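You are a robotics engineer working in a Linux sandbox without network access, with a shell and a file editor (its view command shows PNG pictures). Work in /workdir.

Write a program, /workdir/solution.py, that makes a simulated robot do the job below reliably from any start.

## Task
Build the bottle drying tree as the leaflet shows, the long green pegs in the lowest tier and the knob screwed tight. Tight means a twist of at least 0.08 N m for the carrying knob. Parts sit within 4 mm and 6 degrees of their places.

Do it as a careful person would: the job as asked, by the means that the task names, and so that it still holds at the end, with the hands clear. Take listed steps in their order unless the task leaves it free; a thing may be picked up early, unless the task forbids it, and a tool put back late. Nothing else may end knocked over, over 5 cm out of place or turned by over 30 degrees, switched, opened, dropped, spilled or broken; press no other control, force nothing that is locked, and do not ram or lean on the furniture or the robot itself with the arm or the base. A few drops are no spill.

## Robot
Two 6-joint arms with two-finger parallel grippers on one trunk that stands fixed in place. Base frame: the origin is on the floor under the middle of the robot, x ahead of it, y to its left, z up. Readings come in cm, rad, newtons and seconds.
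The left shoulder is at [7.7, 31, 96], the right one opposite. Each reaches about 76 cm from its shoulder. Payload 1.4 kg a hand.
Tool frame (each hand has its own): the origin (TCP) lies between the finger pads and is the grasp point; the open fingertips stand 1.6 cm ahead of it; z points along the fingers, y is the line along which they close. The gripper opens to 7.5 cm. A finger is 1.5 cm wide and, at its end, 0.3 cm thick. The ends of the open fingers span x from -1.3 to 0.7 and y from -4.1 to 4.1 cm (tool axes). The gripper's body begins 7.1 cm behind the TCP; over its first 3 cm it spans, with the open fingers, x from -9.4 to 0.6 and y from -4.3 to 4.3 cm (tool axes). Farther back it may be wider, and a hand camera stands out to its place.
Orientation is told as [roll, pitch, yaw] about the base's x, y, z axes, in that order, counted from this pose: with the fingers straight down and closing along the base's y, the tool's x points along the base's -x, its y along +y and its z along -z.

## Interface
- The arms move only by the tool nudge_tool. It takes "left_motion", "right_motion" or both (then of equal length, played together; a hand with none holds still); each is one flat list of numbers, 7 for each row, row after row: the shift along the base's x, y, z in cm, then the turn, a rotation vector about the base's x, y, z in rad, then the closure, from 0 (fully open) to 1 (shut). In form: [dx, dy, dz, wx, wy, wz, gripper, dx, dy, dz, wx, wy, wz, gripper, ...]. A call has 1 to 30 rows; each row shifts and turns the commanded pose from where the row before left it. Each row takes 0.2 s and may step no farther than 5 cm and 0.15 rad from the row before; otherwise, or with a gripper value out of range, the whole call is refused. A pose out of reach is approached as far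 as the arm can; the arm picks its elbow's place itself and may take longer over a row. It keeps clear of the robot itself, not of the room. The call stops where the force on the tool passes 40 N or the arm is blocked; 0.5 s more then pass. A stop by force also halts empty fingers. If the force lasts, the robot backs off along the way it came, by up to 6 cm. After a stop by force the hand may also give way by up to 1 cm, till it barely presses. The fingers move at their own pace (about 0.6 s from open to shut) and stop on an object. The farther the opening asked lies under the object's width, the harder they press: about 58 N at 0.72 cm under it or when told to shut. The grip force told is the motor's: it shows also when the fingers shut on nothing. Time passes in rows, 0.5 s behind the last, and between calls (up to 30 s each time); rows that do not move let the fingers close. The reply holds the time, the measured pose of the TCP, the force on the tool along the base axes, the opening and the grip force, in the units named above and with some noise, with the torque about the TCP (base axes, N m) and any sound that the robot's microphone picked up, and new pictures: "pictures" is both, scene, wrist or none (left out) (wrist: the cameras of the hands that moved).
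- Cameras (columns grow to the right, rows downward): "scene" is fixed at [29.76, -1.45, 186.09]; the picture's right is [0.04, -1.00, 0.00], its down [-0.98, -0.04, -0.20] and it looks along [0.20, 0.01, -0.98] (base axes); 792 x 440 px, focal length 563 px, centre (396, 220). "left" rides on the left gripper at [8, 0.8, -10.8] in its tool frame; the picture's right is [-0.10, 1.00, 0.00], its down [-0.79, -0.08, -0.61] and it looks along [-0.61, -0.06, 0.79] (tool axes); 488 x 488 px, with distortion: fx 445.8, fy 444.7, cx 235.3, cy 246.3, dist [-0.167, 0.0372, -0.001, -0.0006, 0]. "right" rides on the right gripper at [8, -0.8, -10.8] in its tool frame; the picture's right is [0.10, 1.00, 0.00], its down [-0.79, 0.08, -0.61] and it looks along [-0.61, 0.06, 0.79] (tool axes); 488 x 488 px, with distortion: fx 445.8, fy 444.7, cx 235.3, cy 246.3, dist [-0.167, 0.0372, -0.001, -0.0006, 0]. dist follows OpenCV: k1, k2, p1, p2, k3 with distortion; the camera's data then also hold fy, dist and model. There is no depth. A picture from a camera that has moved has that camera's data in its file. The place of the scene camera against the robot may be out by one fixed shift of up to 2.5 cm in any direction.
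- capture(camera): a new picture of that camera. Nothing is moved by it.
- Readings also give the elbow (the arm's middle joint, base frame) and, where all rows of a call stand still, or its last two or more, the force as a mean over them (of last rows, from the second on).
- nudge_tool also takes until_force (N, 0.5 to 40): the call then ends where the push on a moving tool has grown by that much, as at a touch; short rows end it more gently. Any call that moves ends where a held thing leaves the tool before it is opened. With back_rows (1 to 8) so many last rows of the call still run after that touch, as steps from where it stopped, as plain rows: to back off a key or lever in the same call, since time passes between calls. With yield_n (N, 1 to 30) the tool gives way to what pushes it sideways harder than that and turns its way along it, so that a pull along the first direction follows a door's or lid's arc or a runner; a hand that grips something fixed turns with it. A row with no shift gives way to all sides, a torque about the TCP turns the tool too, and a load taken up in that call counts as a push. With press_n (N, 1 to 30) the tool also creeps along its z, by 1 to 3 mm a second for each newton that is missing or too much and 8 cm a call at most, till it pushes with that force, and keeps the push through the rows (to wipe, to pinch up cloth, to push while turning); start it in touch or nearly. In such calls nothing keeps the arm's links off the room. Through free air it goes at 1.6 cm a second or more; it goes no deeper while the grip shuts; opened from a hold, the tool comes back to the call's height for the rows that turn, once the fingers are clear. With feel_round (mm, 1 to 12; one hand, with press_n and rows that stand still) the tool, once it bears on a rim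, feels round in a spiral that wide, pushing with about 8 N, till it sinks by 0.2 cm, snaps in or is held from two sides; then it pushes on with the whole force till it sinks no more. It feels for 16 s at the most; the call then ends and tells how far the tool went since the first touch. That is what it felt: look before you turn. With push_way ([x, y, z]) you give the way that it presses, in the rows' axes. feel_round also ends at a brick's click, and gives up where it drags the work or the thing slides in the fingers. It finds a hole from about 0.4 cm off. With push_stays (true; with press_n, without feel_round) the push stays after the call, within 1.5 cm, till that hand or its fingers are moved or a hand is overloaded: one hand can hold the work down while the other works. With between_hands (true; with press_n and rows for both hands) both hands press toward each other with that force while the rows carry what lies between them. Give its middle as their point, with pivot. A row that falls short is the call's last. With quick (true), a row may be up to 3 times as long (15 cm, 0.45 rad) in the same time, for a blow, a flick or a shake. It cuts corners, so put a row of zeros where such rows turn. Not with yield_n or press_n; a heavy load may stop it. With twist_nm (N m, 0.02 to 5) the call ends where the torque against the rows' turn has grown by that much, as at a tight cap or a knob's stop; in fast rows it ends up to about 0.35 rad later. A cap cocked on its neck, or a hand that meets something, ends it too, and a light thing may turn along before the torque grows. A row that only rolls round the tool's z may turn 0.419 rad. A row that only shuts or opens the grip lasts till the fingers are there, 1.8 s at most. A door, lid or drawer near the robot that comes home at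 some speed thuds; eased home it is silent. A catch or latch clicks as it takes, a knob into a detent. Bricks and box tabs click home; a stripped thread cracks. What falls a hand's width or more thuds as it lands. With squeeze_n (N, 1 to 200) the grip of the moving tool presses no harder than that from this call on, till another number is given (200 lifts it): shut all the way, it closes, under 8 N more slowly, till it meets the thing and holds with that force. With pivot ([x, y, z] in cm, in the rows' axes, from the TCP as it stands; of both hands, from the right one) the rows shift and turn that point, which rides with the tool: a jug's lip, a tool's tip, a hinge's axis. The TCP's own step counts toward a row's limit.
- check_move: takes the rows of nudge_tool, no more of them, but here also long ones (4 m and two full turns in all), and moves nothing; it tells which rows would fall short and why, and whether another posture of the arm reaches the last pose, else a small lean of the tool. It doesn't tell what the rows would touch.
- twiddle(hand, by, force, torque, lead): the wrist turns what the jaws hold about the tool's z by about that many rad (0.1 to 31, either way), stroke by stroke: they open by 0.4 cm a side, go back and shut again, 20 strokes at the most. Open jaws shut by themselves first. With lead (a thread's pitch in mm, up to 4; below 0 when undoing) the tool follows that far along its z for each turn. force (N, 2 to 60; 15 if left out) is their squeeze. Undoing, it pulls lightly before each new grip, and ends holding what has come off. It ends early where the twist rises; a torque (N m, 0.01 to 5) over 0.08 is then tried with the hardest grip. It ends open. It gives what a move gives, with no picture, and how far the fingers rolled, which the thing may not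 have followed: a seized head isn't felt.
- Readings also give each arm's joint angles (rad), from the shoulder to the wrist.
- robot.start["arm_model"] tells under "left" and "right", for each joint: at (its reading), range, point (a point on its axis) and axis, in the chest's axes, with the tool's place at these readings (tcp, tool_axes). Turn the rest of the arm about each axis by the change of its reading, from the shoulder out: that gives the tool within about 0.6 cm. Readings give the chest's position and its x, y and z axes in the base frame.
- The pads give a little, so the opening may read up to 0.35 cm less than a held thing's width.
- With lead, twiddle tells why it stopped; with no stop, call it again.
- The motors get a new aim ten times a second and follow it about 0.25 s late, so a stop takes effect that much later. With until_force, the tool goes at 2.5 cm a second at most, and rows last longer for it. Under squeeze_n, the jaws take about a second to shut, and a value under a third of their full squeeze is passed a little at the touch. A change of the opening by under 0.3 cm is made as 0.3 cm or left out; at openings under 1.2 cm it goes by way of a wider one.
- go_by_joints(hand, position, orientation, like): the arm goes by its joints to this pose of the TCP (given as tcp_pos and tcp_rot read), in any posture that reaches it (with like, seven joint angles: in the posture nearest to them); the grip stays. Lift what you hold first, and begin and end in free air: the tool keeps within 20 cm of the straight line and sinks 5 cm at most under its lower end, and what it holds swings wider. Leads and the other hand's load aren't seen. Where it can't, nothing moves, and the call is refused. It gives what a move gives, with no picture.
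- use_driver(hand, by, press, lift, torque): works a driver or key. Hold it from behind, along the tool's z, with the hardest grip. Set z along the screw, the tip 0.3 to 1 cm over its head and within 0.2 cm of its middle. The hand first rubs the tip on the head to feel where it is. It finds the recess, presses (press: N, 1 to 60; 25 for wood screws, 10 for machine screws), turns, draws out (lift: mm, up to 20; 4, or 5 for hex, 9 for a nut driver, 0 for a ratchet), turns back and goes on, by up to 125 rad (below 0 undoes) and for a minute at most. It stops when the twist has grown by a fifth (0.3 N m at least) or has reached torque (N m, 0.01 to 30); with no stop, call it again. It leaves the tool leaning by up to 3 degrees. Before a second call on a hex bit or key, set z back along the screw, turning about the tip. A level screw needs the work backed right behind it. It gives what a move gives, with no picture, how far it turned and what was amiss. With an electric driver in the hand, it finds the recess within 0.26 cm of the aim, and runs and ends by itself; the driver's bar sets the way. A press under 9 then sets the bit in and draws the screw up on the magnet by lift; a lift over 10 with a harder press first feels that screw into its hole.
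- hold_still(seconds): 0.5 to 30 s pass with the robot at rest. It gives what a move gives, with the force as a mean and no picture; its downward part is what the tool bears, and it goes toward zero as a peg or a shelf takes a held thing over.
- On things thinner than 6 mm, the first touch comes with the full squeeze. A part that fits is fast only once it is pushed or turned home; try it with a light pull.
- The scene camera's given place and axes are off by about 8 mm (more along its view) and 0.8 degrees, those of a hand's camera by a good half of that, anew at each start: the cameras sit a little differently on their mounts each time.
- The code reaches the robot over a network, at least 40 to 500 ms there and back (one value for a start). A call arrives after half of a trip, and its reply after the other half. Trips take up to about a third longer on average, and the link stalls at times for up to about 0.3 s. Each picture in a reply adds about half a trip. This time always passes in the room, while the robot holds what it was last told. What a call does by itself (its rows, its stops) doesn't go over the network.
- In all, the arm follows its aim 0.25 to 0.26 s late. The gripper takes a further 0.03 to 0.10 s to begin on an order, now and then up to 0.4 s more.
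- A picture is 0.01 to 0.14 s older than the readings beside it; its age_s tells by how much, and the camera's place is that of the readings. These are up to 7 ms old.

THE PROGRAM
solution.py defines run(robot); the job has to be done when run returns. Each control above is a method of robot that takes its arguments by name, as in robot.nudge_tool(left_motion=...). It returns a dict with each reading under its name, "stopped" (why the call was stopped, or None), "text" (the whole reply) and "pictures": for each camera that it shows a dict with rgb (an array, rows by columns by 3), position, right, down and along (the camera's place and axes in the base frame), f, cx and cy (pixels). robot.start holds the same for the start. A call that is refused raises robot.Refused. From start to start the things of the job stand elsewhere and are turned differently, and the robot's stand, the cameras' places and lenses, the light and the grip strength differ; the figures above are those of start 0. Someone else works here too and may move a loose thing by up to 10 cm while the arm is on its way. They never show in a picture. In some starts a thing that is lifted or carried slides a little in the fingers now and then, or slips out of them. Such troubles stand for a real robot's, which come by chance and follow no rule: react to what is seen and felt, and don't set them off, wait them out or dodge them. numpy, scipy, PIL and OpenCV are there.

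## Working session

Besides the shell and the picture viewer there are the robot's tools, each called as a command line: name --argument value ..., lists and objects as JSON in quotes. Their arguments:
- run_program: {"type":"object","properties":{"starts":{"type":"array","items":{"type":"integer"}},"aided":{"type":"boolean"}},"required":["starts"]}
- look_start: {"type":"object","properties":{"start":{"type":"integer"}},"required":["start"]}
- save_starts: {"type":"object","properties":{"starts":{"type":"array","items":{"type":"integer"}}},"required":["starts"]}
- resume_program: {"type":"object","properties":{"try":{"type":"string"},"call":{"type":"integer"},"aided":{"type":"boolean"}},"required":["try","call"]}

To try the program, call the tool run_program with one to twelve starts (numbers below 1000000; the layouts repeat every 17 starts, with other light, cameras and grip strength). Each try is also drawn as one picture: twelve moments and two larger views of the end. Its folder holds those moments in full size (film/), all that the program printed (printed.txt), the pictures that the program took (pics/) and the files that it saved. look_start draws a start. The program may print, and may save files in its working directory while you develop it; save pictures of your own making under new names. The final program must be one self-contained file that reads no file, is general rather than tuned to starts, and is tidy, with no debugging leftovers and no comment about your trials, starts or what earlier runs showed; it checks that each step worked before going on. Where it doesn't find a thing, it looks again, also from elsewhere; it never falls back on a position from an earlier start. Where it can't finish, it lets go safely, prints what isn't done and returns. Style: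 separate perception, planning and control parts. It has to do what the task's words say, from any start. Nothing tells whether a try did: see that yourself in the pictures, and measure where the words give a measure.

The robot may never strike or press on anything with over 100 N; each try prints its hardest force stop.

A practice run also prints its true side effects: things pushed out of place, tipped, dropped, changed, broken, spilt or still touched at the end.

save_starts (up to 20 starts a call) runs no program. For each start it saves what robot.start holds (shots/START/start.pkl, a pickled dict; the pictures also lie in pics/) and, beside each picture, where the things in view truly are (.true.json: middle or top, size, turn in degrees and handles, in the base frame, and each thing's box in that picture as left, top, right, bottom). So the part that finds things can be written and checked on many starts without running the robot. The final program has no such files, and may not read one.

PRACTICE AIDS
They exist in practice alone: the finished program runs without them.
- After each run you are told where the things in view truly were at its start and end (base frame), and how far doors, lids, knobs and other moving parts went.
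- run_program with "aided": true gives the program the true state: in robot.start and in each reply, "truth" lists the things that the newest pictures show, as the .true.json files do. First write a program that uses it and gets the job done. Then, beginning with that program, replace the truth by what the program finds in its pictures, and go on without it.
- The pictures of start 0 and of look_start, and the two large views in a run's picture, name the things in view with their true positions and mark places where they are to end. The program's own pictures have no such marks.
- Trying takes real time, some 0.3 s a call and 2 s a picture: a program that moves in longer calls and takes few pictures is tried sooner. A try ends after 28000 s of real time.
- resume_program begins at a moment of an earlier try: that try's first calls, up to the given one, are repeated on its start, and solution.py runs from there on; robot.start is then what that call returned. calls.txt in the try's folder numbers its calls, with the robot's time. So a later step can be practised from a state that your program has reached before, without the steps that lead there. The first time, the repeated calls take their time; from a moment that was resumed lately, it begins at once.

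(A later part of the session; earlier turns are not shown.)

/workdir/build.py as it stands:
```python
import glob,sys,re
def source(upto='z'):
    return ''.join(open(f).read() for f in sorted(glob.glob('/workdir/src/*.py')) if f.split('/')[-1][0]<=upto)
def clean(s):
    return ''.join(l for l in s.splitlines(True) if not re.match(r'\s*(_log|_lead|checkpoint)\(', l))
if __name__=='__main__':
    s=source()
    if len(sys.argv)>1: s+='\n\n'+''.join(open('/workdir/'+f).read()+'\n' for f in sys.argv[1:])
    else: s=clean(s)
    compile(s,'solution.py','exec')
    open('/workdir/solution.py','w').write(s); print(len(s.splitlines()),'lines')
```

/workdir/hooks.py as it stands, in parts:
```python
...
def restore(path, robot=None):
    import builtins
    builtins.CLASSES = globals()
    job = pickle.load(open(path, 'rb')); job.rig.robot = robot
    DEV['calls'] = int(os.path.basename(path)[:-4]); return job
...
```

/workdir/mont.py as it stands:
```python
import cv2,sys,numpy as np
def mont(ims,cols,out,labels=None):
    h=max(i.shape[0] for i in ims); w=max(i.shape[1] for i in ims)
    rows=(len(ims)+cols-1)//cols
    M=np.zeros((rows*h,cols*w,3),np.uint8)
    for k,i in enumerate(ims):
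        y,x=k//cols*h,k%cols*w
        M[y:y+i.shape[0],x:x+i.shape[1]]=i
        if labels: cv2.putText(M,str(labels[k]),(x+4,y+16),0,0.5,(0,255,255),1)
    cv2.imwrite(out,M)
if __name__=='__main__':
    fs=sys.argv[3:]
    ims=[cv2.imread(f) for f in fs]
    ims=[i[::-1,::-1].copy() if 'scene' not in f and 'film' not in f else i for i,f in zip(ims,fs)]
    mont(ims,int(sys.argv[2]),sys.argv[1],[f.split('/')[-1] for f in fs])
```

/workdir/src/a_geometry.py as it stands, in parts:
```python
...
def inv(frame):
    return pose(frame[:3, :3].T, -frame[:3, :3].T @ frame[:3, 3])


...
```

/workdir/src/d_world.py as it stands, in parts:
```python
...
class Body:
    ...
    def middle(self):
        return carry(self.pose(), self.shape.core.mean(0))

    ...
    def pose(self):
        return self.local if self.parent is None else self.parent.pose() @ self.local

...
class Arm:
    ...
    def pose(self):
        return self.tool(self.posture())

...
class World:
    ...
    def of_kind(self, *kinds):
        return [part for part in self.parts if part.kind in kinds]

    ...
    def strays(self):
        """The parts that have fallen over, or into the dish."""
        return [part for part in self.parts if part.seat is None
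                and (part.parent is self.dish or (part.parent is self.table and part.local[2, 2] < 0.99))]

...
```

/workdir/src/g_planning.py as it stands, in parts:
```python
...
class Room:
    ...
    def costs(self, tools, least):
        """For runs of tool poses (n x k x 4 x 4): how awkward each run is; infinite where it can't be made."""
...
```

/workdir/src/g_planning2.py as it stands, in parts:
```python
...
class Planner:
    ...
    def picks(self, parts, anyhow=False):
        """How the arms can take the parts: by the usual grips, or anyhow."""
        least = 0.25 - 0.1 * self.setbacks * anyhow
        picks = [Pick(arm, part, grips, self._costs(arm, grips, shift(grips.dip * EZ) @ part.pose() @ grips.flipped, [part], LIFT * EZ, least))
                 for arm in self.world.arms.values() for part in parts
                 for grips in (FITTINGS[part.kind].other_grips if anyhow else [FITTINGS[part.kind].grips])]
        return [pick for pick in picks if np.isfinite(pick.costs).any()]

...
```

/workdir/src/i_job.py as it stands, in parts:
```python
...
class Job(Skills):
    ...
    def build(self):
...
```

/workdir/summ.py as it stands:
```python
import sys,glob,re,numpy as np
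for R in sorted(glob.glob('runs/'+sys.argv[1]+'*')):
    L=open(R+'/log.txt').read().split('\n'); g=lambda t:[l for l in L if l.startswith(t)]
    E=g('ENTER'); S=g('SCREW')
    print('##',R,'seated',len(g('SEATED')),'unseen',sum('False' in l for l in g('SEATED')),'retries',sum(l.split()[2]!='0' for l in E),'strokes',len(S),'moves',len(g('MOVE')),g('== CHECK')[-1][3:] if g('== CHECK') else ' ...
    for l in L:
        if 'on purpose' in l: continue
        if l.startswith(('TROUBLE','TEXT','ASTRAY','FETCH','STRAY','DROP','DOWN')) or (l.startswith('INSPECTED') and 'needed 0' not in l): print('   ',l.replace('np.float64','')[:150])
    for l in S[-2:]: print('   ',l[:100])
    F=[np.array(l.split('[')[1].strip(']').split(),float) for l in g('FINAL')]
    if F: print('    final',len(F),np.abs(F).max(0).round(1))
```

```bash
cd /workdir && cat > t36.py <<'E'
import glob,re,numpy as np
rows=[]
for R in sorted(glob.glob('runs/0[12][0-9]_*')):
    try: L=open(R+'/log.txt').read().split('\n')
    except: continue
    for i,l in enumerate(L):
        if l.startswith('ENTER'):
            m=re.match(r'ENTER (\D+)\d* (\d) \[(.*?)\]',l)
            if not m: continue
            v=np.array(m[3].split(),float); nxt=next((x for x in L[i+1:i+40] if x.startswith(('BOTTOM','ENTER','TROUBLE'))),'')
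            rows.append((R[5:],m[1],int(m[2]),v,nxt))
for kind in (('green','white'),('tier','top_tier'),('knob',)):
    Z=np.array([r[3][2] for r in rows if r[1] in kind]); print(kind,len(Z),np.percentile(Z,[0,10,50,80,90,95,100]))
for r in rows:
    if r[1] in('green','white') and r[3][2]>-3.6: print(r[0],r[1],r[2],r[3],r[4][:60])
E
python3 t36.py; python3 ov.py runs/024_start203 2 118 122 2>&1 | tail -1; cat ov.py
```

```text
('green', 'white') 201 [-7.77 -6.56 -5.35 -4.21 -2.62 -1.95  0.04]
('tier', 'top_tier') 54 [-11.84   -7.648  -5.65   -3.694  -3.262  -2.906   0.09 ]
('knob',) 13 [-3.23  -2.932 -2.72  -2.38  -2.352 -2.306 -2.24 ]
011_start11 green 0 [-1.16 -0.65 -3.37] BOTTOM [-0.38  0.06  0.66]
011_start11 white 0 [ 3.63 -3.16 -1.54] ENTER white12 1 [ 0.44  0.06 -6.35]
015_start17 white 0 [ 0.78  1.7  -3.2 ] BOTTOM [-1.39  0.32 -0.75]
015_start21 green 0 [-2.26 -2.98 -2.45] ENTER green5 1 [-1.02 -0.73 -6.  ]
015_start21 white 0 [ 1.24  0.1  -3.38] BOTTOM [ 0.25  0.13 -0.92]
015_start23 green 0 [ 1.14 -0.39 -3.08] BOTTOM [-4.33 -0.79  3.3 ]
018_start18 green 0 [-0.77 -1.96 -3.33] BOTTOM [ 0.    0.15 -0.43] 0.5436431173761516
018_start20 green 0 [ 0.65  1.14 -1.95] ENTER green10 1 [-1.32  0.21 -0.4 ]
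018_start20 green 1 [-1.32  0.21 -0.4 ] ENTER green10 2 [ 0.65 -0.37 -2.15]
018_start20 green 2 [ 0.65 -0.37 -2.15] ENTER green10 3 [ 0.28 -0.61 -1.8 ]
018_start20 green 3 [ 0.28 -0.61 -1.8 ] ENTER green10 4 [ 0.11 -0.86 -1.85]
018_start20 green 4 [ 0.11 -0.86 -1.85] TROUBLE 223 the green doesn't go in
018_start20 green 0 [ 0.74 -0.04 -2.35] ENTER green10 1 [ 0.59 -0.7  -3.12]
018_start20 green 1 [ 0.59 -0.7  -3.12] BOTTOM [-0.1  -0.23 -1.12] 0.06417632891526669
018_start20 white 0 [ 1.59  1.22 -2.26] ENTER white7 1 [ 1.38  1.26 -2.3 ]
018_start20 white 1 [ 1.38  1.26 -2.3 ] ENTER white7 2 [ 0.52  1.17 -2.62]
018_start20 white 2 [ 0.52  1.17 -2.62] BOTTOM [-0.19  0.27 -0.63] 0.5654935854214944
018_start20 white 0 [ 1.44  1.41 -3.18] BOTTOM [0.63 0.29 1.16] 0.6476804849972913
018_start24 green 0 [ 1.14 -0.69 -3.35] BOTTOM [0.73 0.9  0.29] 1.2355352647826265
018_start24 green 0 [ 0.45  2.38 -1.1 ] ENTER green13 1 [-0.49  1.3  -1.34]
018_start24 green 1 [-0.49  1.3  -1.34] ENTER green13 2 [-1.2  -1.3  -3.38]
018_start24 green 2 [-1.2  -1.3  -3.38] BOTTOM [-1.36 -0.85 -0.99] 1.5681148990194504
018_start24 white 0 [ 3.32 -2.74 -2.51] BOTTOM [ 16.54 -10.23   9.76] 18.429664833993606
018_start26 green 0 [ 1.72 -3.28 -2.94] BOTTOM [ 20.97 -10.4    8.24] 21.442730362923832
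018_start29 white 0 [ 2.66  0.87 -2.38] ENTER white11 1 [-0.14  0.28 -5.22]
023_start107 white 0 [ 1.1   1.53 -2.04] BOTTOM [-0.76  0.79 -0.32] 1.285024069321676 True
023_start107 white 0 [-6.27  1.03 -1.6 ] ENTER white10 1 [-1.56  0.77 -5.94]
023_start107 white 0 [ 0.19  1.31 -3.44] BOTTOM [-1.6   0.77 11.58] 2.238891733916587 True
023_start129 green 0 [ 1.62 -3.2  -3.01] ENTER green4 1 [-0.2  -0.15 -5.83]
023_start129 white 0 [ 2.76 -1.59  0.04] ENTER white3 1 [ 0.66  0.59 -1.72]
023_start129 white 1 [ 0.66  0.59 -1.72] BOTTOM [ 0.11  0.77 -0.38] 0.8770293019188451 True
023_start17 green 0 [ 1.12  1.18 -1.53] BOTTOM [ 0.72 -0.03  1.01] 0.7906360072152901 True
023_start17 white 0 [-0.46  0.25 -3.56] BOTTOM [-0.99  0.76  5.46] 1.2883477250038664 True
024_start203 green 0 [-0.05 -0.41 -2.52] BOTTOM [-7.17 16.48  5.21] 16.993470199511822 False
IndexError: list index out of range
import sys,pickle,cv2,numpy as np
from mont import mont
def one(run,c,k=1,only=None,marks=True):
    im=cv2.imread(f'{run}/ov/{c:03d}.jpg'); M=pickle.load(open(f'{run}/ov/{c:03d}.pkl','rb')); hand=im.shape[0]==im.shape[1]
    im=(255*(im/255.)**0.75).astype(np.uint8); im=cv2.resize(im,None,fx=k,fy=k,interpolation=cv2.INTER_CUBIC); U=[]
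    for n,ok,uv in M:
        if only and any(o in n for o in only): U.append(uv)
        for p in uv if marks else (): cv2.circle(im,tuple((((p+0.5)*k-0.5)*16).astype(int)),10 if k<2 else 14,(0,255,0) if ok else (255,128,0),-1,cv2.LINE_AA,4)
    if U:
        U=np.vstack(U); a=np.maximum((U.min(0)-15)*k,0).astype(int); b=((U.max(0)+15)*k).astype(int); im=im[a[1]:b[1],a[0]:b[0]]
    return im[::-1,::-1].copy() if hand else im
if __name__=='__main__':
    import glob
    run=glob.glob('runs/'+sys.argv[1]+'*')[0]; k=float(sys.argv[2]); only=[a for a in sys.argv[3:] if not a.isdigit() and a!='-']; cs=[int(a) for a in sys.argv[3:] if a.isdigit()]
    ims=[one(run,c,k,only,'-' not in sys.argv) for c in cs]; mont(ims,max(1,min(len(ims),1650//max(i.shape[1] for i in ims))),'v/a.png',cs)
```

```bash
cd /workdir && python3 ov.py 024_start203 1.5 118 122 - && grep -n "^12[0-3]\|^11[6-9]" runs/024_start203/calls.txt | cut -c1-150; ls runs/024_start203 runs/024_start203/film | head -40
```

```text
116:116 296.6 s nudge_tool
117:117 299.7 s nudge_tool
118:118 299.8 s capture
119:119 302.9 s nudge_tool
120:120 305.9 s nudge_tool
121:121 308.4 s nudge_tool
122:122 308.5 s capture
123:123 311.9 s nudge_tool
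runs/024_start203:
calls.txt
ck
film
film.png
leads.txt
log.txt
ov
pics
printed.txt
solution.py
truth.txt

runs/024_start203/film:
00_0s.png
01_16s.png
02_39s.png
03_64s.png
04_87s.png
05_115s.png
06_147s.png
07_185s.png
08_223s.png
09_254s.png
10_303s.png
11_337s.png
```

View /workdir/v/a.png

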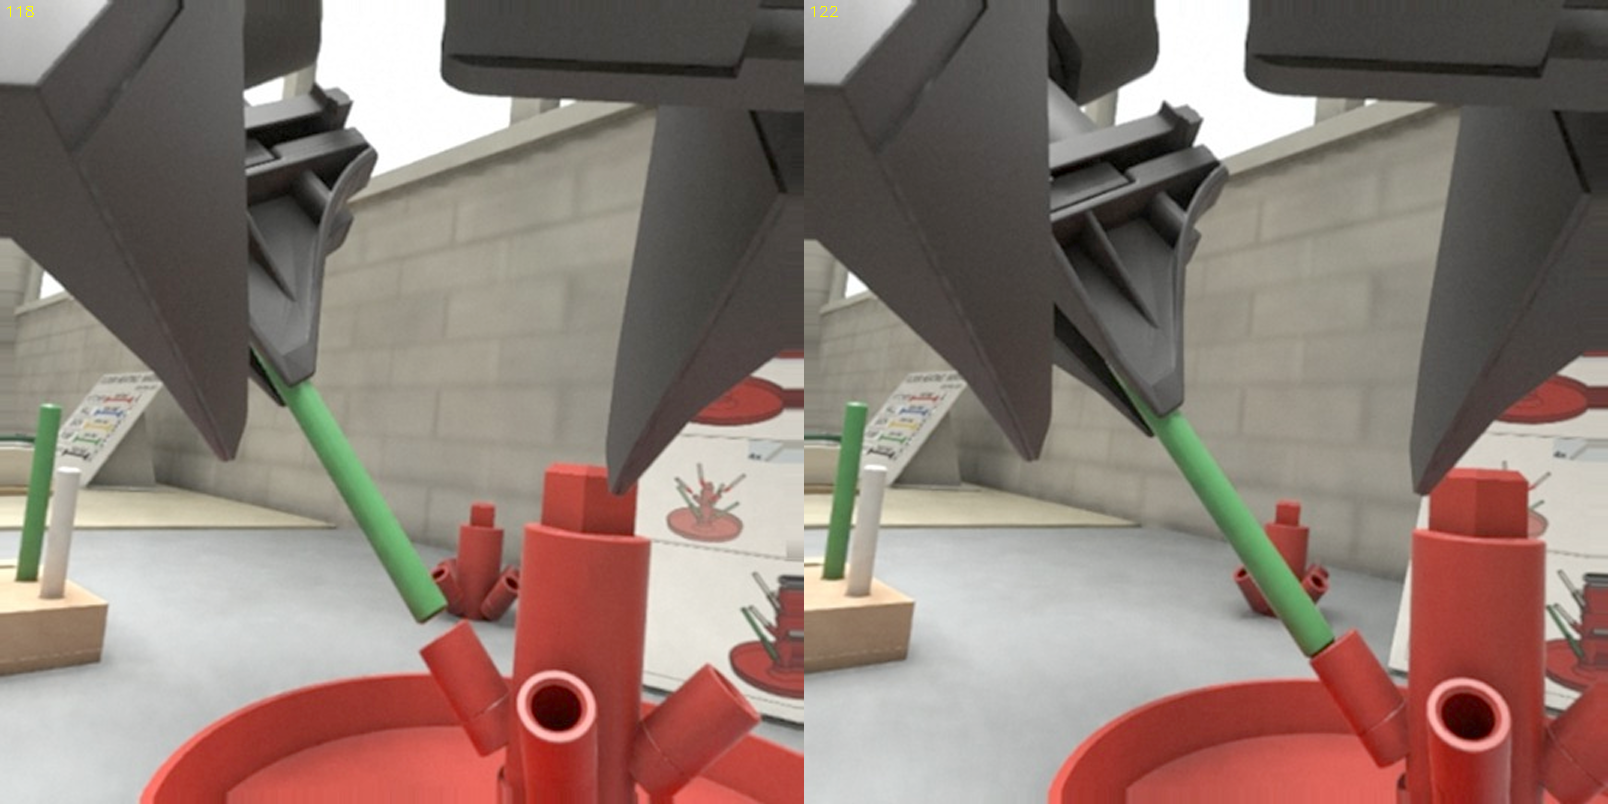

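```bash
cd /workdir && python3 build.py hooks.py x5.py
```

```text
2496 lines
```

run_program --starts '[201,202,203,205]' --aided true

```text
start 201: the program ran to its end; ended at 553 s after 197 calls; force stops 0; side effects: bt tier1 is still touched; picture: runs/025_start201/film.png
truly, at the start (base frame, cm): drip dish middle [61.5, 7.0, 76.7], turned -90.0 degrees; tree tier middle [72.7, 28.6, 78.7], turned 76.0 degrees; long bottle peg middle [47.3, -24.7, 81.3], turned -97.0 degrees; long bottle peg middle [47.9, -20.1, 81.3], turned -97.0 degrees; long bottle peg middle [53.7, 33.8, 81.3], turned -94.0 degrees; long bottle peg middle [53.4, 29.2, 81.3], turned -94.0 degrees; tree tier middle [61.7, 47.4, 78.7], turned -139.0 degrees; short bottle peg middle [42.6, -24.1, 79.5], turned -97.0 degrees; short bottle peg middle [43.2, -19.5, 79.5], turned -97.0 degrees; short bottle peg middle [43.8, -14.9, 79.5], turned -97.0 degrees; short bottle peg middle [48.5, -15.6, 79.5], turned -97.0 degrees; top tier middle [67.8, -12.6, 78.4], turned 83.0 degrees; short bottle peg middle [48.3, 24.9, 79.5], turned -94.0 degrees; short bottle peg middle [48.6, 29.5, 79.5], turned -94.0 degrees; short bottle peg middle [48.9, 34.1, 79.5], turned -94.0 degrees; short bottle peg middle [53.1, 24.6, 79.5], turned -94.0 degrees
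truly, at the end (base frame, cm): drip dish middle [61.5, 7.0, 76.7], turned -90.0 degrees; tree tier middle [80.9, 27.5, 78.1], turned 53.0 degrees; long bottle peg middle [47.3, -24.7, 81.3], turned -97.0 degrees; long bottle peg middle [47.9, -20.1, 81.3], turned -97.0 degrees; long bottle peg middle [53.9, 33.4, 81.3], turned -67.0 degrees; long bottle peg middle [53.3, 29.2, 81.3], turned -93.0 degrees; tree tier middle [39.8, 44.8, 103.2], turned 53.0 degrees; short bottle peg middle [42.6, -24.1, 79.5], turned -97.0 degrees; short bottle peg middle [43.2, -19.5, 79.5], turned -97.0 degrees; short bottle peg middle [43.8, -14.9, 79.5], turned -97.0 degrees; short bottle peg middle [48.5, -15.6, 79.5], turned -97.0 degrees; top tier middle [67.8, -12.6, 78.4], turned 83.0 degrees; short bottle peg middle [48.3, 24.9, 79.5], turned -93.0 degrees; short bottle peg middle [48.5, 29.5, 79.5], turned -93.0 degrees; short bottle peg middle [48.8, 34.1, 79.5], turned -93.0 degrees; short bottle peg middle [53.0, 24.6, 79.5], turned -93.0 degrees
Setback: dropped on purpose
Setback: dropped on purpose
Setback: the tier is not seen in the hand
Setback: the tier is not seen in the hand
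Setback: the tier is not seen in the hand
Setback: the tier is not seen in the hand
Setback: the tier is not seen in the hand
Setback: the tier is not seen in the hand
Not done: 8 x short white peg not on the tree; 4 x long green peg not on the tree; 2 x tier not on the tree; 1 x top tier not on the tree; 1 x knob not on the tree; the knob is not screwed tight

start 202: the program ran to its end; ended at 1934 s after 702 calls; force stops 0; side effects: none; picture: runs/025_start202/film.png
truly, at the start (base frame, cm): drip dish middle [60.6, 0.4, 76.7], turned -89.0 degrees; tree tier middle [59.5, 22.0, 78.7], turned -64.0 degrees; long bottle peg middle [42.1, -19.1, 81.3], turned -96.0 degrees; long bottle peg middle [42.6, -14.5, 81.3], turned -96.0 degrees; long bottle peg middle [43.4, 34.3, 81.3], turned -75.0 degrees; long bottle peg middle [44.5, 29.8, 81.3], turned -75.0 degrees; tree tier middle [61.0, 40.1, 78.7], turned 37.0 degrees; short bottle peg middle [37.3, -18.6, 79.5], turned -96.0 degrees; short bottle peg middle [37.8, -14.0, 79.5], turned -96.0 degrees; short bottle peg middle [38.3, -9.4, 79.5], turned -96.0 degrees; short bottle peg middle [43.0, -9.9, 79.5], turned -96.0 degrees; top tier middle [64.7, -21.2, 78.4], turned 26.0 degrees; short bottle peg middle [41.0, 24.1, 79.5], turned -75.0 degrees; short bottle peg middle [39.9, 28.6, 79.5], turned -75.0 degrees; short bottle peg middle [38.7, 33.0, 79.5], turned -75.0 degrees; short bottle peg middle [45.7, 25.4, 79.5], turned -75.0 degrees
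truly, at the end (base frame, cm): drip dish middle [54.9, 2.1, 76.7], turned -92.0 degrees; tree tier middle [55.0, 2.1, 82.2], turned 0.0 degrees; long bottle peg middle [62.0, 2.0, 84.1], turned -80.0 degrees; long bottle peg middle [54.9, -4.9, 84.1], turned -170.0 degrees; long bottle peg middle [47.9, 2.0, 84.1], turned -122.0 degrees; long bottle peg middle [54.9, 9.1, 84.1], turned 7.0 degrees; tree tier middle [55.0, 2.1, 89.7], turned -134.0 degrees; short bottle peg middle [55.2, -3.8, 97.8], turned 8.0 degrees; short bottle peg middle [59.2, -1.9, 90.3], turned -32.0 degrees; short bottle peg middle [38.7, -11.7, 77.8], turned -68.0 degrees; short bottle peg middle [59.0, 6.3, 90.3], turned -31.0 degrees; top tier middle [55.0, 2.1, 96.9], turned 92.0 degrees; short bottle peg middle [50.9, -2.2, 90.3], turned 23.0 degrees; short bottle peg middle [49.1, 1.9, 97.8], turned 60.0 degrees; short bottle peg middle [54.8, 7.9, 97.8], turned 155.0 degrees; short bottle peg middle [50.7, 6.1, 90.3], turned 113.0 degrees
Setback: dropped on purpose
Setback: dropped on purpose
Setback: dropped on purpose
Setback: dropped on purpose
Setback: dropped on purpose
Setback: dropped on purpose
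Setback: dropped on purpose
Setback: there is no place to put the white down
Setback: the top tier is not seen where it was
Setback: dropped on purpose
Setback: no short white peg can be found and brought to the tree
Setback: no short white peg can be found and brought to the tree
Setback: no short white peg can be found and brought to the tree
Setback: no short white peg can be found and brought to the tree
Setback: no short white peg can be found and brought to the tree
Setback: no short white peg can be found and brought to the tree
Setback: no short white peg can be found and brought to the tree
Not done: 1 x short white peg not on the tree; 1 x knob not on the tree; the knob is not screwed tight

start 203: the program ran to its end; ended at 2102 s after 927 calls; force stops 0; side effects: none; picture: runs/025_start203/film.png
truly, at the start (base frame, cm): drip dish middle [53.1, 8.2, 76.7], turned 22.0 degrees; tree tier middle [76.9, 27.7, 78.7], turned -99.0 degrees; long bottle peg middle [51.8, -29.0, 81.3], turned -98.0 degrees; long bottle peg middle [52.4, -24.5, 81.3], turned -98.0 degrees; long bottle peg middle [44.5, 40.2, 81.3], turned -89.0 degrees; long bottle peg middle [44.6, 35.6, 81.3], turned -89.0 degrees; tree tier middle [58.1, 43.8, 78.7], turned 71.0 degrees; short bottle peg middle [47.0, -28.4, 79.5], turned -98.0 degrees; short bottle peg middle [47.7, -23.8, 79.5], turned -98.0 degrees; short bottle peg middle [48.3, -19.3, 79.5], turned -98.0 degrees; short bottle peg middle [53.1, -19.9, 79.5], turned -98.0 degrees; top tier middle [62.9, -25.4, 78.4], turned -7.0 degrees; short bottle peg middle [39.9, 30.9, 79.5], turned -89.0 degrees; short bottle peg middle [39.8, 35.5, 79.5], turned -89.0 degrees; short bottle peg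 middle [39.7, 40.1, 79.5], turned -89.0 degrees; short bottle peg middle [44.7, 31.0, 79.5], turned -89.0 degrees
truly, at the end (base frame, cm): drip dish middle [49.6, 0.2, 76.7], turned 91.0 degrees; tree tier middle [49.6, 0.2, 89.7], turned -137.0 degrees; long bottle peg middle [56.6, 0.1, 84.1], turned -40.0 degrees; long bottle peg middle [49.4, -6.8, 84.1], turned -25.0 degrees; long bottle peg middle [42.6, 0.3, 84.1], turned -95.0 degrees; long bottle peg middle [49.7, 7.2, 84.1], turned -171.0 degrees; tree tier middle [49.6, 0.2, 82.2], turned 89.0 degrees; short bottle peg middle [49.3, -5.6, 97.8], turned -128.0 degrees; short bottle peg middle [43.8, 0.5, 97.8], turned -143.0 degrees; short bottle peg middle [53.6, -4.1, 90.3], turned 33.0 degrees; short bottle peg middle [45.3, -3.8, 90.3], turned -37.0 degrees; top tier middle [49.6, 0.2, 96.9], turned -3.0 degrees; short bottle peg middle [55.4, -0.1, 97.8], turned 46.0 degrees; short bottle peg middle [49.9, 6.1, 97.8], turned 155.0 degrees; short bottle peg middle [53.9, 4.2, 90.3], turned -23.0 degrees; short bottle peg middle [45.6, 4.5, 90.3], turned -95.0 degrees
Setback: the green doesn't go in
Setback: dropped on purpose
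Setback: dropped on purpose
Setback: dropped on purpose
Setback: dropped on purpose
Setback: dropped on purpose
The tree is built and the knob is tight.

start 205: the program ran to its end; ended at 2846 s after 982 calls; force stops 0; side effects: bt peg10 on the floor; bt peg11 on the floor; picture: runs/025_start205/film.png
truly, at the start (base frame, cm): drip dish middle [58.5, 0.8, 76.7], turned 94.0 degrees; tree tier middle [73.7, 22.8, 78.7], turned -14.0 degrees; long bottle peg middle [42.5, -28.3, 81.3], turned -124.0 degrees; long bottle peg middle [45.1, -24.4, 81.3], turned -124.0 degrees; long bottle peg middle [48.4, 32.1, 81.3], turned -99.0 degrees; long bottle peg middle [47.7, 27.5, 81.3], turned -99.0 degrees; tree tier middle [71.7, 36.2, 78.7], turned -6.0 degrees; short bottle peg middle [38.5, -25.6, 79.5], turned -124.0 degrees; short bottle peg middle [41.1, -21.8, 79.5], turned -124.0 degrees; short bottle peg middle [43.6, -17.9, 79.5], turned -124.0 degrees; short bottle peg middle [47.6, -20.6, 79.5], turned -124.0 degrees; top tier middle [66.9, -20.2, 78.4], turned -94.0 degrees; short bottle peg middle [42.2, 23.7, 79.5], turned -99.0 degrees; short bottle peg middle [42.9, 28.3, 79.5], turned -99.0 degrees; short bottle peg middle [43.6, 32.8, 79.5], turned -99.0 degrees; short bottle peg middle [47.0, 23.0, 79.5], turned -99.0 degrees
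truly, at the end (base frame, cm): drip dish middle [49.7, -0.1, 76.7], turned -142.0 degrees; tree tier middle [49.8, -0.1, 89.7], turned -6.0 degrees; long bottle peg middle [54.2, -5.5, 84.1], turned 4.0 degrees; long bottle peg middle [55.2, 4.3, 84.1], turned -38.0 degrees; long bottle peg middle [44.3, -4.5, 84.1], turned -27.0 degrees; long bottle peg middle [45.3, 5.4, 84.1], turned -69.0 degrees; tree tier middle [49.7, -0.1, 82.2], turned 129.0 degrees; short bottle peg middle [17.1, -33.3, 0.6], turned 175.0 degrees; short bottle peg middle [49.1, -5.9, 90.3], turned -107.0 degrees; short bottle peg middle [55.6, -0.7, 90.3], turned 116.0 degrees; top tier middle [49.8, -0.1, 96.9], turned -141.0 degrees; short bottle peg middle [46.2, 4.5, 97.8], turned -128.0 degrees; short bottle peg middle [45.2, -3.7, 97.8], turned 142.0 degrees; short bottle peg middle [50.4, 5.8, 90.3], turned -172.0 degrees; short bottle peg middle [44.0, 0.6, 90.3], turned -83.0 degrees; carrying knob middle [59.9, -34.6, 75.7], turned -13.0 degrees
Setback: dropped on purpose
Setback: dropped on purpose
Setback: dropped on purpose
Setback: dropped on purpose
Setback: dropped on purpose
Setback: dropped on purpose
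Setback: no short white peg can be found and brought to the tree
Setback: no short white peg can be found and brought to the tree
Setback: no short white peg can be found and brought to the tree
Setback: no short white peg can be found and brought to the tree
Setback: no short white peg can be found and brought to the tree
Setback: no short white peg can be found and brought to the tree
Setback: no short white peg can be found and brought to the tree
Not done: 2 x short white peg not on the tree; 1 x knob not on the tree; the knob is not screwed tight
```

```bash
cd /workdir && python3 summ.py 025
```

```text
## runs/025_start201 seated 0 unseen 0 retries 0 strokes 0 moves 0 CHECKPOINT 191 trouble t=531.2 cpu=106
    TEXT 68 nudge_tool ['heard: thud']
    DROP 69 tier15 row 9 at [64.37 26.14 93.14]
    INSPECTED 79 tier16 needed 1 misses 3 [72.46 28.23 76.49] [-0. -0.  1.]
    STRAY 90 [('tier15', 'table'), ('tier16', 'table')] ((1.29), 'tier15', 'left', 47, 1.9)
    DOWN tier15 [55.53 48.52  0.  ] 2.699869328381916e-06
    STRAY 107 [('tier16', 'table')] None
    DROP 116 tier15 row 4 at [63.32 37.16 85.25]
    STRAY 126 [('tier15', 'table'), ('tier16', 'table')] ((0.98), 'tier15', 'left', 40, 3.8)
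    TROUBLE 142 the tier is not seen in the hand
    TROUBLE 149 the tier is not seen in the hand
    TROUBLE 160 the tier is not seen in the hand
    TROUBLE 173 the tier is not seen in the hand
    TROUBLE 180 the tier is not seen in the hand
    TROUBLE 191 the tier is not seen in the hand
## runs/025_start202 seated 14 unseen 0 retries 1 strokes 0 moves 3 CHECKPOINT 702 trouble t=1934.2 cpu=116
    DROP 69 tier17 row 2 at [62.51 33.85 85.27]
    STRAY 79 [('tier17', 'table')] ((0.91), 'tier17', 'left', 60, 1.9)
    DOWN tier17 [56.27 40.48  0.49] 15.00000000000024
    DROP 105 tier16 row 5 at [61.44  7.13 88.33]
    STRAY 117 [('tier16', 'dish')] ((1.53), 'tier16', 'left', 65, 3.8)
    TEXT 167 nudge_tool ['heard: thud, thud']
    DROP 168 green12 row 6 at [53.27 24.68 96.13]
    STRAY 176 [('green12', 'table')] ((5.7), 'green12', 'left', 60, 1.2)
    TEXT 277 nudge_tool ['heard: thud, thud']
    DROP 278 green2 row 9 at [ 56.6  -14.83  90.88]
    STRAY 286 [('green2', 'table')] ((6.81), 'green2', 'right', 80, 1.2)
    TEXT 349 nudge_tool ['heard: thud']
    DROP 350 white14 row 6 at [48.1  13.84 90.24]
    STRAY 363 [('white14', 'table')] ((6.01), 'white14', 'left', 90, 1.2)
    DROP 425 white6 row 4 at [47.39 -6.12 91.83]
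    STRAY 443 [('white6', 'table')] None
    DROP 452 white7 row 4 at [43.53 -8.91 87.6 ]
    STRAY 463 [('white6', 'table'), ('white7', 'table')] ((5.83), 'white7', 'right', 90, 1.2)
    TROUBLE 471 there is no place to put the white down
    STRAY 501 [('white6', 'table')] None
    STRAY 527 [('white6', 'table')] None
    TROUBLE 530 the top tier is not seen where it was
    STRAY 537 [('white6', 'table')] None
    STRAY 563 [('white6', 'table')] None
    STRAY 590 [('white6', 'table')] None
    STRAY 616 [('white6', 'table')] None
    STRAY 632 [('white6', 'table')] None
    DROP 641 white9 row 5 at [44.34 27.85 88.16]
    STRAY 651 [('white6', 'table'), ('white9', 'table')] ((2.89), 'white9', 'left', 160, 1.2)
    STRAY 678 [('white6', 'table')] None
    FETCH None
    TROUBLE 678 no short white peg can be found and brought to the tree
    STRAY 682 [('white6', 'table')] None
    FETCH None
    TROUBLE 682 no short white peg can be found and brought to the tree
    STRAY 686 [('white6', 'table')] None
    FETCH None
    TROUBLE 686 no short white peg can be found and brought to the tree
    STRAY 690 [('white6', 'table')] None
    FETCH None
    TROUBLE 690 no short white peg can be found and brought to the tree
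    STRAY 694 [('white6', 'table')] None
    FETCH None
    TROUBLE 694 no short white peg can be found and brought to the tree
    STRAY 698 [('white6', 'table')] None
    FETCH None
    TROUBLE 698 no short white peg can be found and brought to the tree
    STRAY 702 [('white6', 'table')] None
    FETCH None
    TROUBLE 702 no short white peg can be found and brought to the tree
    final 14 [0.4 0.5 1.1 1.6 1.8 2.2]
## runs/025_start203 seated 16 unseen 0 retries 6 strokes 30 moves 4 CHECKPOINT 927 step t=2101.5 cpu=125
    TROUBLE 155 the green doesn't go in
    TEXT 257 nudge_tool ['heard: thud']
    DROP 258 green12 row 6 at [56.17 26.89 90.13]
    STRAY 266 [('green12', 'table')] ((7.59), 'green12', 'left', 80, 1.2)
    TEXT 382 nudge_tool ['heard: thud']
    DROP 383 white7 row 6 at [ 57.62 -16.52  94.27]
    STRAY 398 [('white7', 'table')] ((4.64), 'white7', 'right', 40, 1.2)
    DROP 450 white9 row 4 at [47.72 32.14 86.56]
    STRAY 459 [('white9', 'table')] ((5.2), 'white9', 'left', 60, 1.2)
    TEXT 501 nudge_tool ['heard: thud']
    DROP 502 top_tier15 row 4 at [ 60.34 -18.93  92.4 ]
    STRAY 510 [('top_tier15', 'table')] ((3.48), 'top_tier15', 'right', 69, 1.9)
    DOWN top_tier15 [ 63.12 -31.51   0.26] 8.00000000000039
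    DROP 653 white13 row 5 at [44.38 26.26 87.26]
    STRAY 665 [('white13', 'table')] ((7.12), 'white13', 'left', 80, 1.2)
    SCREW 0.57 twist 0.23 followed 4.5 1 0
    SCREW 0.53 twist 0.3 followed 62.2 2 0
    final 16 [0.2 0.3 1.1 1.4 1.2 1.2]
## runs/025_start205 seated 14 unseen 0 retries 0 strokes 0 moves 3 CHECKPOINT 982 trouble t=2845.7 cpu=370
    DROP 283 white13 row 5 at [ 45.91 -18.08  91.09]
    INSPECTED 303 white13 needed 2 misses 0 [40.35 27.96 75.46] [ 0.11  0.99 -0.01]
    INSPECTED 326 white13 needed 2 misses 2 [ 78.99 -12.66  75.99] [-0.79  0.47  0.39]
    INSPECTED 344 white13 needed 2 misses 3 [ 73.05 -24.83  75.66] [-0.96  0.28  0.06]
    STRAY 387 [('white13', 'table')] ((3.55), 'white13', 'right', 70, 1.2)
    TEXT 462 nudge_tool ['heard: thud']
    DROP 463 top_tier15 row 8 at [ 56.89 -12.77 101.55]
    STRAY 471 [('top_tier15', 'table')] ((2.15), 'top_tier15', 'right', 48, 1.9)
    DOWN top_tier15 [ 61.86 -18.59   0.26] 8.00000000000094
    DROP 499 top_tier15 row 1 at [ 62.63 -18.36  85.53]
    STRAY 509 [('top_tier15', 'table')] ((0.21), 'top_tier15', 'right', 40, 1.9)
    DOWN top_tier15 [ 62.12 -20.72   0.  ] 4.597711793052988e-06
    DROP 535 top_tier15 row 1 at [ 61.11 -18.53  85.43]
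    STRAY 545 [('top_tier15', 'table')] ((0.87), 'top_tier15', 'right', 40, 3.8)
    TEXT 579 nudge_tool ['heard: thud, thud']
    TEXT 580 nudge_tool ['heard: thud, thud, thud']
    DROP 580 white12 row 8 at [ 41.27 -17.59  99.57]
    INSPECTED 597 white12 needed 1 misses 0 [47.91 25.21 74.84] [0.16 0.99 0.  ]
    INSPECTED 612 white12 needed 2 misses 3 [53.88 39.72 75.65] [0.2  0.98 0.01]
    INSPECTED 633 white12 needed 2 misses 3 [67.85  5.4  75.38] [ 1.    0.04 -0.  ]
    INSPECTED 645 white12 needed 2 misses 3 [61.46 -1.6  75.22] [ 0.38  0.93 -0.03]
    TEXT 659 nudge_tool ['heard: thud']
    TEXT 660 nudge_tool ['heard: thud, thud']
    DROP 660 white10 row 9 at [ 41.44 -15.98  94.49]
    INSPECTED 683 white10 needed 2 misses 0 [ 45.41 -17.84  75.43] [-0.82  0.58 -0.01]
    INSPECTED 702 white10 needed 2 misses 3 [74.21 -1.84 75.1 ] [ 1.   -0.   -0.05]
    INSPECTED 713 white10 needed 2 misses 3 [66.12 -3.69 75.51] [ 1.   -0.08 -0.05]
    STRAY 732 [('white12', 'table')] None
    INSPECTED 775 white10 needed 1 misses 0 [48.62 29.73 75.61] [ 0.15  0.99 -0.06]
    STRAY 777 [('white12', 'table')] None
    INSPECTED 817 white10 needed 2 misses 0 [47.88 25.8  75.46] [ 0.16  0.99 -0.01]
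    STRAY 819 [('white12', 'table')] None
    INSPECTED 861 white10 needed 2 misses 0 [ 37.34 -23.03  75.59] [ 0.47  0.88 -0.  ]
    STRAY 863 [('white12', 'table')] None
    FETCH None
    TROUBLE 863 no short white peg can be found and brought to the tree
    INSPECTED 882 white10 needed 2 misses 0 [47.91 26.04 75.47] [ 0.16  0.99 -0.  ]
    INSPECTED 902 white10 needed 2 misses 3 [71.75 -1.59 75.66] [ 1.    0.01 -0.01]
    INSPECTED 919 white10 needed 2 misses 3 [73.7   8.47 75.01] [1.   0.02 0.03]
    INSPECTED 930 white10 needed 2 misses 3 [67.62 62.46 75.97] [ 0.5   0.84 -0.22]
    STRAY 941 [('white12', 'table')] None
    FETCH None
    TROUBLE 941 no short white peg can be found and brought to the tree
    STRAY 954 [('white10', 'table'), ('white12', 'table')] None
    FETCH None
    TROUBLE 954 no short white peg can be found and brought to the tree
    STRAY 961 [('white10', 'table'), ('white12', 'table')] None
    FETCH None
    TROUBLE 961 no short white peg can be found and brought to the tree
    STRAY 968 [('white10', 'table'), ('white12', 'table')] None
    FETCH None
    TROUBLE 968 no short white peg can be found and brought to the tree
    STRAY 975 [('white10', 'table'), ('white12', 'table')] None
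    FETCH None
    TROUBLE 975 no short white peg can be found and brought to the tree
    STRAY 982 [('white10', 'table'), ('white12', 'table')] None
    FETCH None
    TROUBLE 982 no short white peg can be found and brought to the tree
    final 13 [0.6 0.4 0.8 1.7 2.  0.8]
```

```bash
cd /workdir && sed -n '/DROP 116/,/TROUBLE 149/p' runs/025_start201/log.txt | cut -c1-120 | grep -v "rack\|knob\|dish\|top_tier"; ls runs/025_start201/ov | grep jpg | tr '\n' ' '
```

```text
DROP 116 tier15 row 4 at [63.32 37.16 85.25]
TROUBLE 116 dropped on purpose
== CHECKPOINT 116 trouble t=308.9 cpu=26
LOSE 117 tier15 [63.53 37.17 82.43]
   c119 tier16       ok  sh1.00 q0.74 t1.00 s0.8 mm[0.2 0.4 0.3] deg[-0.2 -0.  -0.1]
ADOPT 119 tier15 1.56 [56.4  44.   76.77] [-0.73  0.42  0.53] False
   c119 tier15       ok  sh1.00 q0.77 t1.00 s0.8 mm[-4.8  0.8  5.9] deg[ 0.1  0.5 -1.4]
   c121 tier15       ok  sh1.00 q0.82 t1.00 s1.9 mm[-0.6  3.6 -1.1] deg[-1.2  0.5 -0.4]
   c121 tier16       ok  sh0.19 q0.80 t1.00 s0.2 mm[ 0.1  0.3 -0.1] deg[-0.  0.  0.]
   c123 tier15       ok  sh0.85 q0.84 t0.83 s0.6 mm[1.  0.  0.1] deg[-0.1  0.2  0.1]
   view tier15 1.58
   c125 tier15       ok  sh0.87 q0.85 t1.00 s1.9 mm[0.3 0.3 0.1] deg[-0.1 -0.2  0.3]
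   c125 tier16       ok  sh1.00 q0.85 t1.00 s3.2 mm[ 1.1 -0.8 -0.3] deg[0.1 0.1 0. ]
   view tier15 1.63
INSPECTED 125 tier15 needed 0 misses 0 [56.61 44.14 76.88] [-0.75  0.41  0.51]
STRAY 126 [('tier15', 'table'), ('tier16', 'table')] (np.float64(0.98), 'tier15', 'left', 40, 3.8)
   c129 tier15       ok  sh0.91 q0.81 t0.94 s0.2 mm[ 0.5 -0.1  0.2] deg[-0.1  0.1 -0. ]
REACH tier15 [0.28 0.66 0.21]
   c137 tier15       BAD sh0.72 q0.30 t0.89 s9.9 mm[ -8.  -11.1   4.2] deg[-2.7  1.6 -3.9]
   c137 tier15       BAD sh0.92 q0.28 t0.88 s5.3 mm[-0.1  5.4 -4.2] deg[ 2.6  4.1 -0.6]
   c139 tier15       BAD sh0.72 q0.32 t1.00 s7.5 mm[-22.8 -12.6   9.9] deg[ -7.9  -7.2 -18.3]
   c139 tier15       BAD sh0.92 q0.26 t1.00 s12.5 mm[ 2.1 16.6 29.3] deg[-25.9  11.2  -3.3]
   c141 tier15       BAD sh0.76 q0.32 t1.00 s3.5 mm[-31.   -4.2  14. ] deg[ -4.4  -9.6 -22. ]
   c141 tier15       BAD sh0.90 q0.36 t1.00 s3.6 mm[ 2.6 14.7 43.3] deg[-35.1   4.1  -0.3]
TROUBLE 142 the tier is not seen in the hand
== CHECKPOINT 142 trouble t=383.5 cpu=44
   c146 tier16       ok  sh1.00 q0.74 t1.00 s1.1 mm[0.2 0.3 0.3] deg[-0.1  0.  -0. ]
   c147 tier15       BAD sh0.90 q0.27 t0.98 s3.5 mm[ 2.  11.  45.6] deg[-32.    5.9  -2.1]
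   c148 tier15       BAD sh0.90 q0.26 t1.00 s3.8 mm[ 0.1  8.4 54.1] deg[-32.    2.1   2.6]
   c149 tier15       BAD sh0.86 q0.32 t1.00 s2.0 mm[ 2.  24.6 37.6] deg[-34.    2.3   0.6]
TROUBLE 149 the tier is not seen in the hand
003.jpg 005.jpg 007.jpg 009.jpg 011.jpg 013.jpg 016.jpg 018.jpg 020.jpg 023.jpg 025.jpg 027.jpg 030.jpg 032.jpg 034.jpg 036.jpg 038.jpg 040.jpg 042.jpg 044.jpg 046.jpg 049.jpg 051.jpg 053.jpg 055.jpg 057.jpg 059.jpg 063.jpg 072.jpg 074.jpg 076.jpg 079.jpg 081.jpg 083.jpg 085.jpg 087.jpg 089.jpg 093.jpg 098.jpg 100.jpg 105.jpg 107.jpg 110.jpg 119.jpg 121.jpg 123.jpg 125.jpg 129.jpg 136.jpg 137.jpg 138.jpg 139.jpg 140.jpg 141.jpg 146.jpg 147.jpg 148.jpg 149.jpg 151.jpg 154.jpg 155.jpg 156.jpg 157.jpg 158.jpg 159.jpg 164.jpg 167.jpg 168.jpg 169.jpg 170.jpg 171.jpg 172.jpg 177.jpg 178.jpg 179.jpg 180.jpg 182.jpg 185.jpg 186.jpg 187.jpg 188.jpg 189.jpg 190.jpg 193.jpg 194.jpg 195.jpg 
```

```bash
cd /workdir && python3 ov.py 025_start201 1 129 136 137
```

```text
(no output)
```

View /workdir/v/a.png

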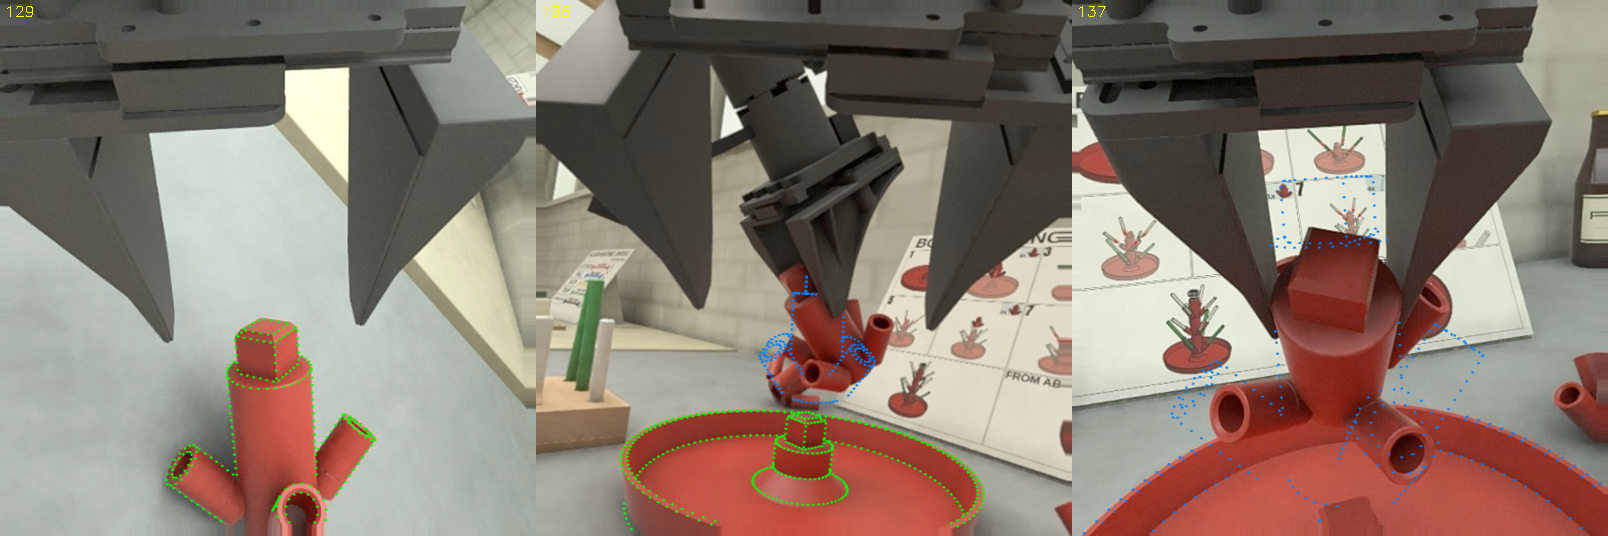

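```bash
cd /workdir && cat t32.py; cat > t37.py <<'E'
import build,sys,glob
exec(build.source('z')); exec(open('hooks.py').read().split('_measure =')[0])
def _log(*a): pass
exec('def restore'+open('hooks.py').read().split('def restore')[1].split('_shortfalls')[0])
def load(run,c): return restore(glob.glob(f'runs/{run}*')[0]+f'/ck/{c}.pkl')
if __name__=='__main__':
    job=load('025_start202',678); w=job.world; p=w.strays()[0]
    print(p.pose(),p.middle()); r=[r for r in w.of_kind('rack') if r.middle()[1]<0][0]; print(inv(r.pose())@p.pose())
    P=job.plan.picks([p],True); print([(k.arm.side,np.isfinite(k.costs).sum(),k.costs.min()) for k in P])
E
python3 t37.py; sed -n '/DROP 425/,/STRAY 443/p' runs/025_start202/log.txt | grep "white6" | cut -c1-130
```

```text
import build, json, pickle, glob, sys
exec(build.source('z'))
from mont import mont
def pic(f):
    d=json.load(open(f[:-4]+'.json')); d['rgb']=cv2.imread(f)[:,:,::-1]; return d
if __name__=='__main__':
    ims=[]
    for a in sys.argv[2:]:
        f=a if a.endswith('png') else f'shots/{a}/pics/000_scene.png'
        v=View(pic(f)); m=np.dstack([v.colour(c) for c in sys.argv[1].split(',')][::-1])*255
        im=v.rgb[:,:,::-1]
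        if 'scene' in f: im,m=im[60:350,180:600],m[60:350,180:600]
        else: im,m=[cv2.resize(x[::-1,::-1],(290,290),interpolation=cv2.INTER_AREA) for x in (im,m)]
        ims.append(np.hstack([im,m.astype(np.uint8)]))
    mont(ims,2 if ims[0].shape[1]>600 else 3,'v/a.png',[a[-22:] for a in sys.argv[2:]])
def picture_of(R,c):
    caps=[int(l.split()[0]) for l in open(R+'/calls.txt') if 'capture' in l]
    fs=[f for f in sorted(glob.glob(R+'/pics/*.png'),key=lambda f:int(f.split('/')[-1].split('_')[0])) if '/000_' not in f]
    assert len(fs)==len(caps),(len(fs),len(caps))
    return fs[caps.index(c)]
[[-0.71 -0.66 -0.25 46.23]
 [-0.19 -0.16  0.97 25.09]
 [-0.68  0.74 -0.01 75.52]
 [ 0.    0.    0.    1.  ]] [45.04 29.69 75.48]
[[-0.27 -0.24  0.93 39.92]
 [ 0.69  0.63  0.36 -3.1 ]
 [-0.68  0.74 -0.01  1.67]
 [ 0.    0.    0.    1.  ]]
[]
DROP 425 white6 row 4 at [47.39 -6.12 91.83]
LOSE 426 white6 [48.74 -4.58 87.55]
ADOPT 428 white6 1.59 [46.   28.8  75.29] [-0.26  0.97  0.  ] False
   c428 white6       ok  sh0.54 q0.97 t1.00 s0.7 mm[-6.5  2.2 -0.8] deg[-0.6  0.6  0.2]
   c436 white6       ok  sh0.48 q0.91 t1.00 s0.4 mm[-2.2  2.8 -5.3] deg[-0.1 -0.1  0.2]
   view white6 1.64
   view white6 None
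   c442 white6       ok  sh0.43 q0.91 t1.00 s1.8 mm[ 0.4 -2.4  2.1] deg[0.4 0.3 0.3]
   view white6 1.67
INSPECTED 442 white6 needed 0 misses 0 [45.01 29.76 75.55] [-0.26  0.97 -0.01]
STRAY 443 [('white6', 'table')] None
```

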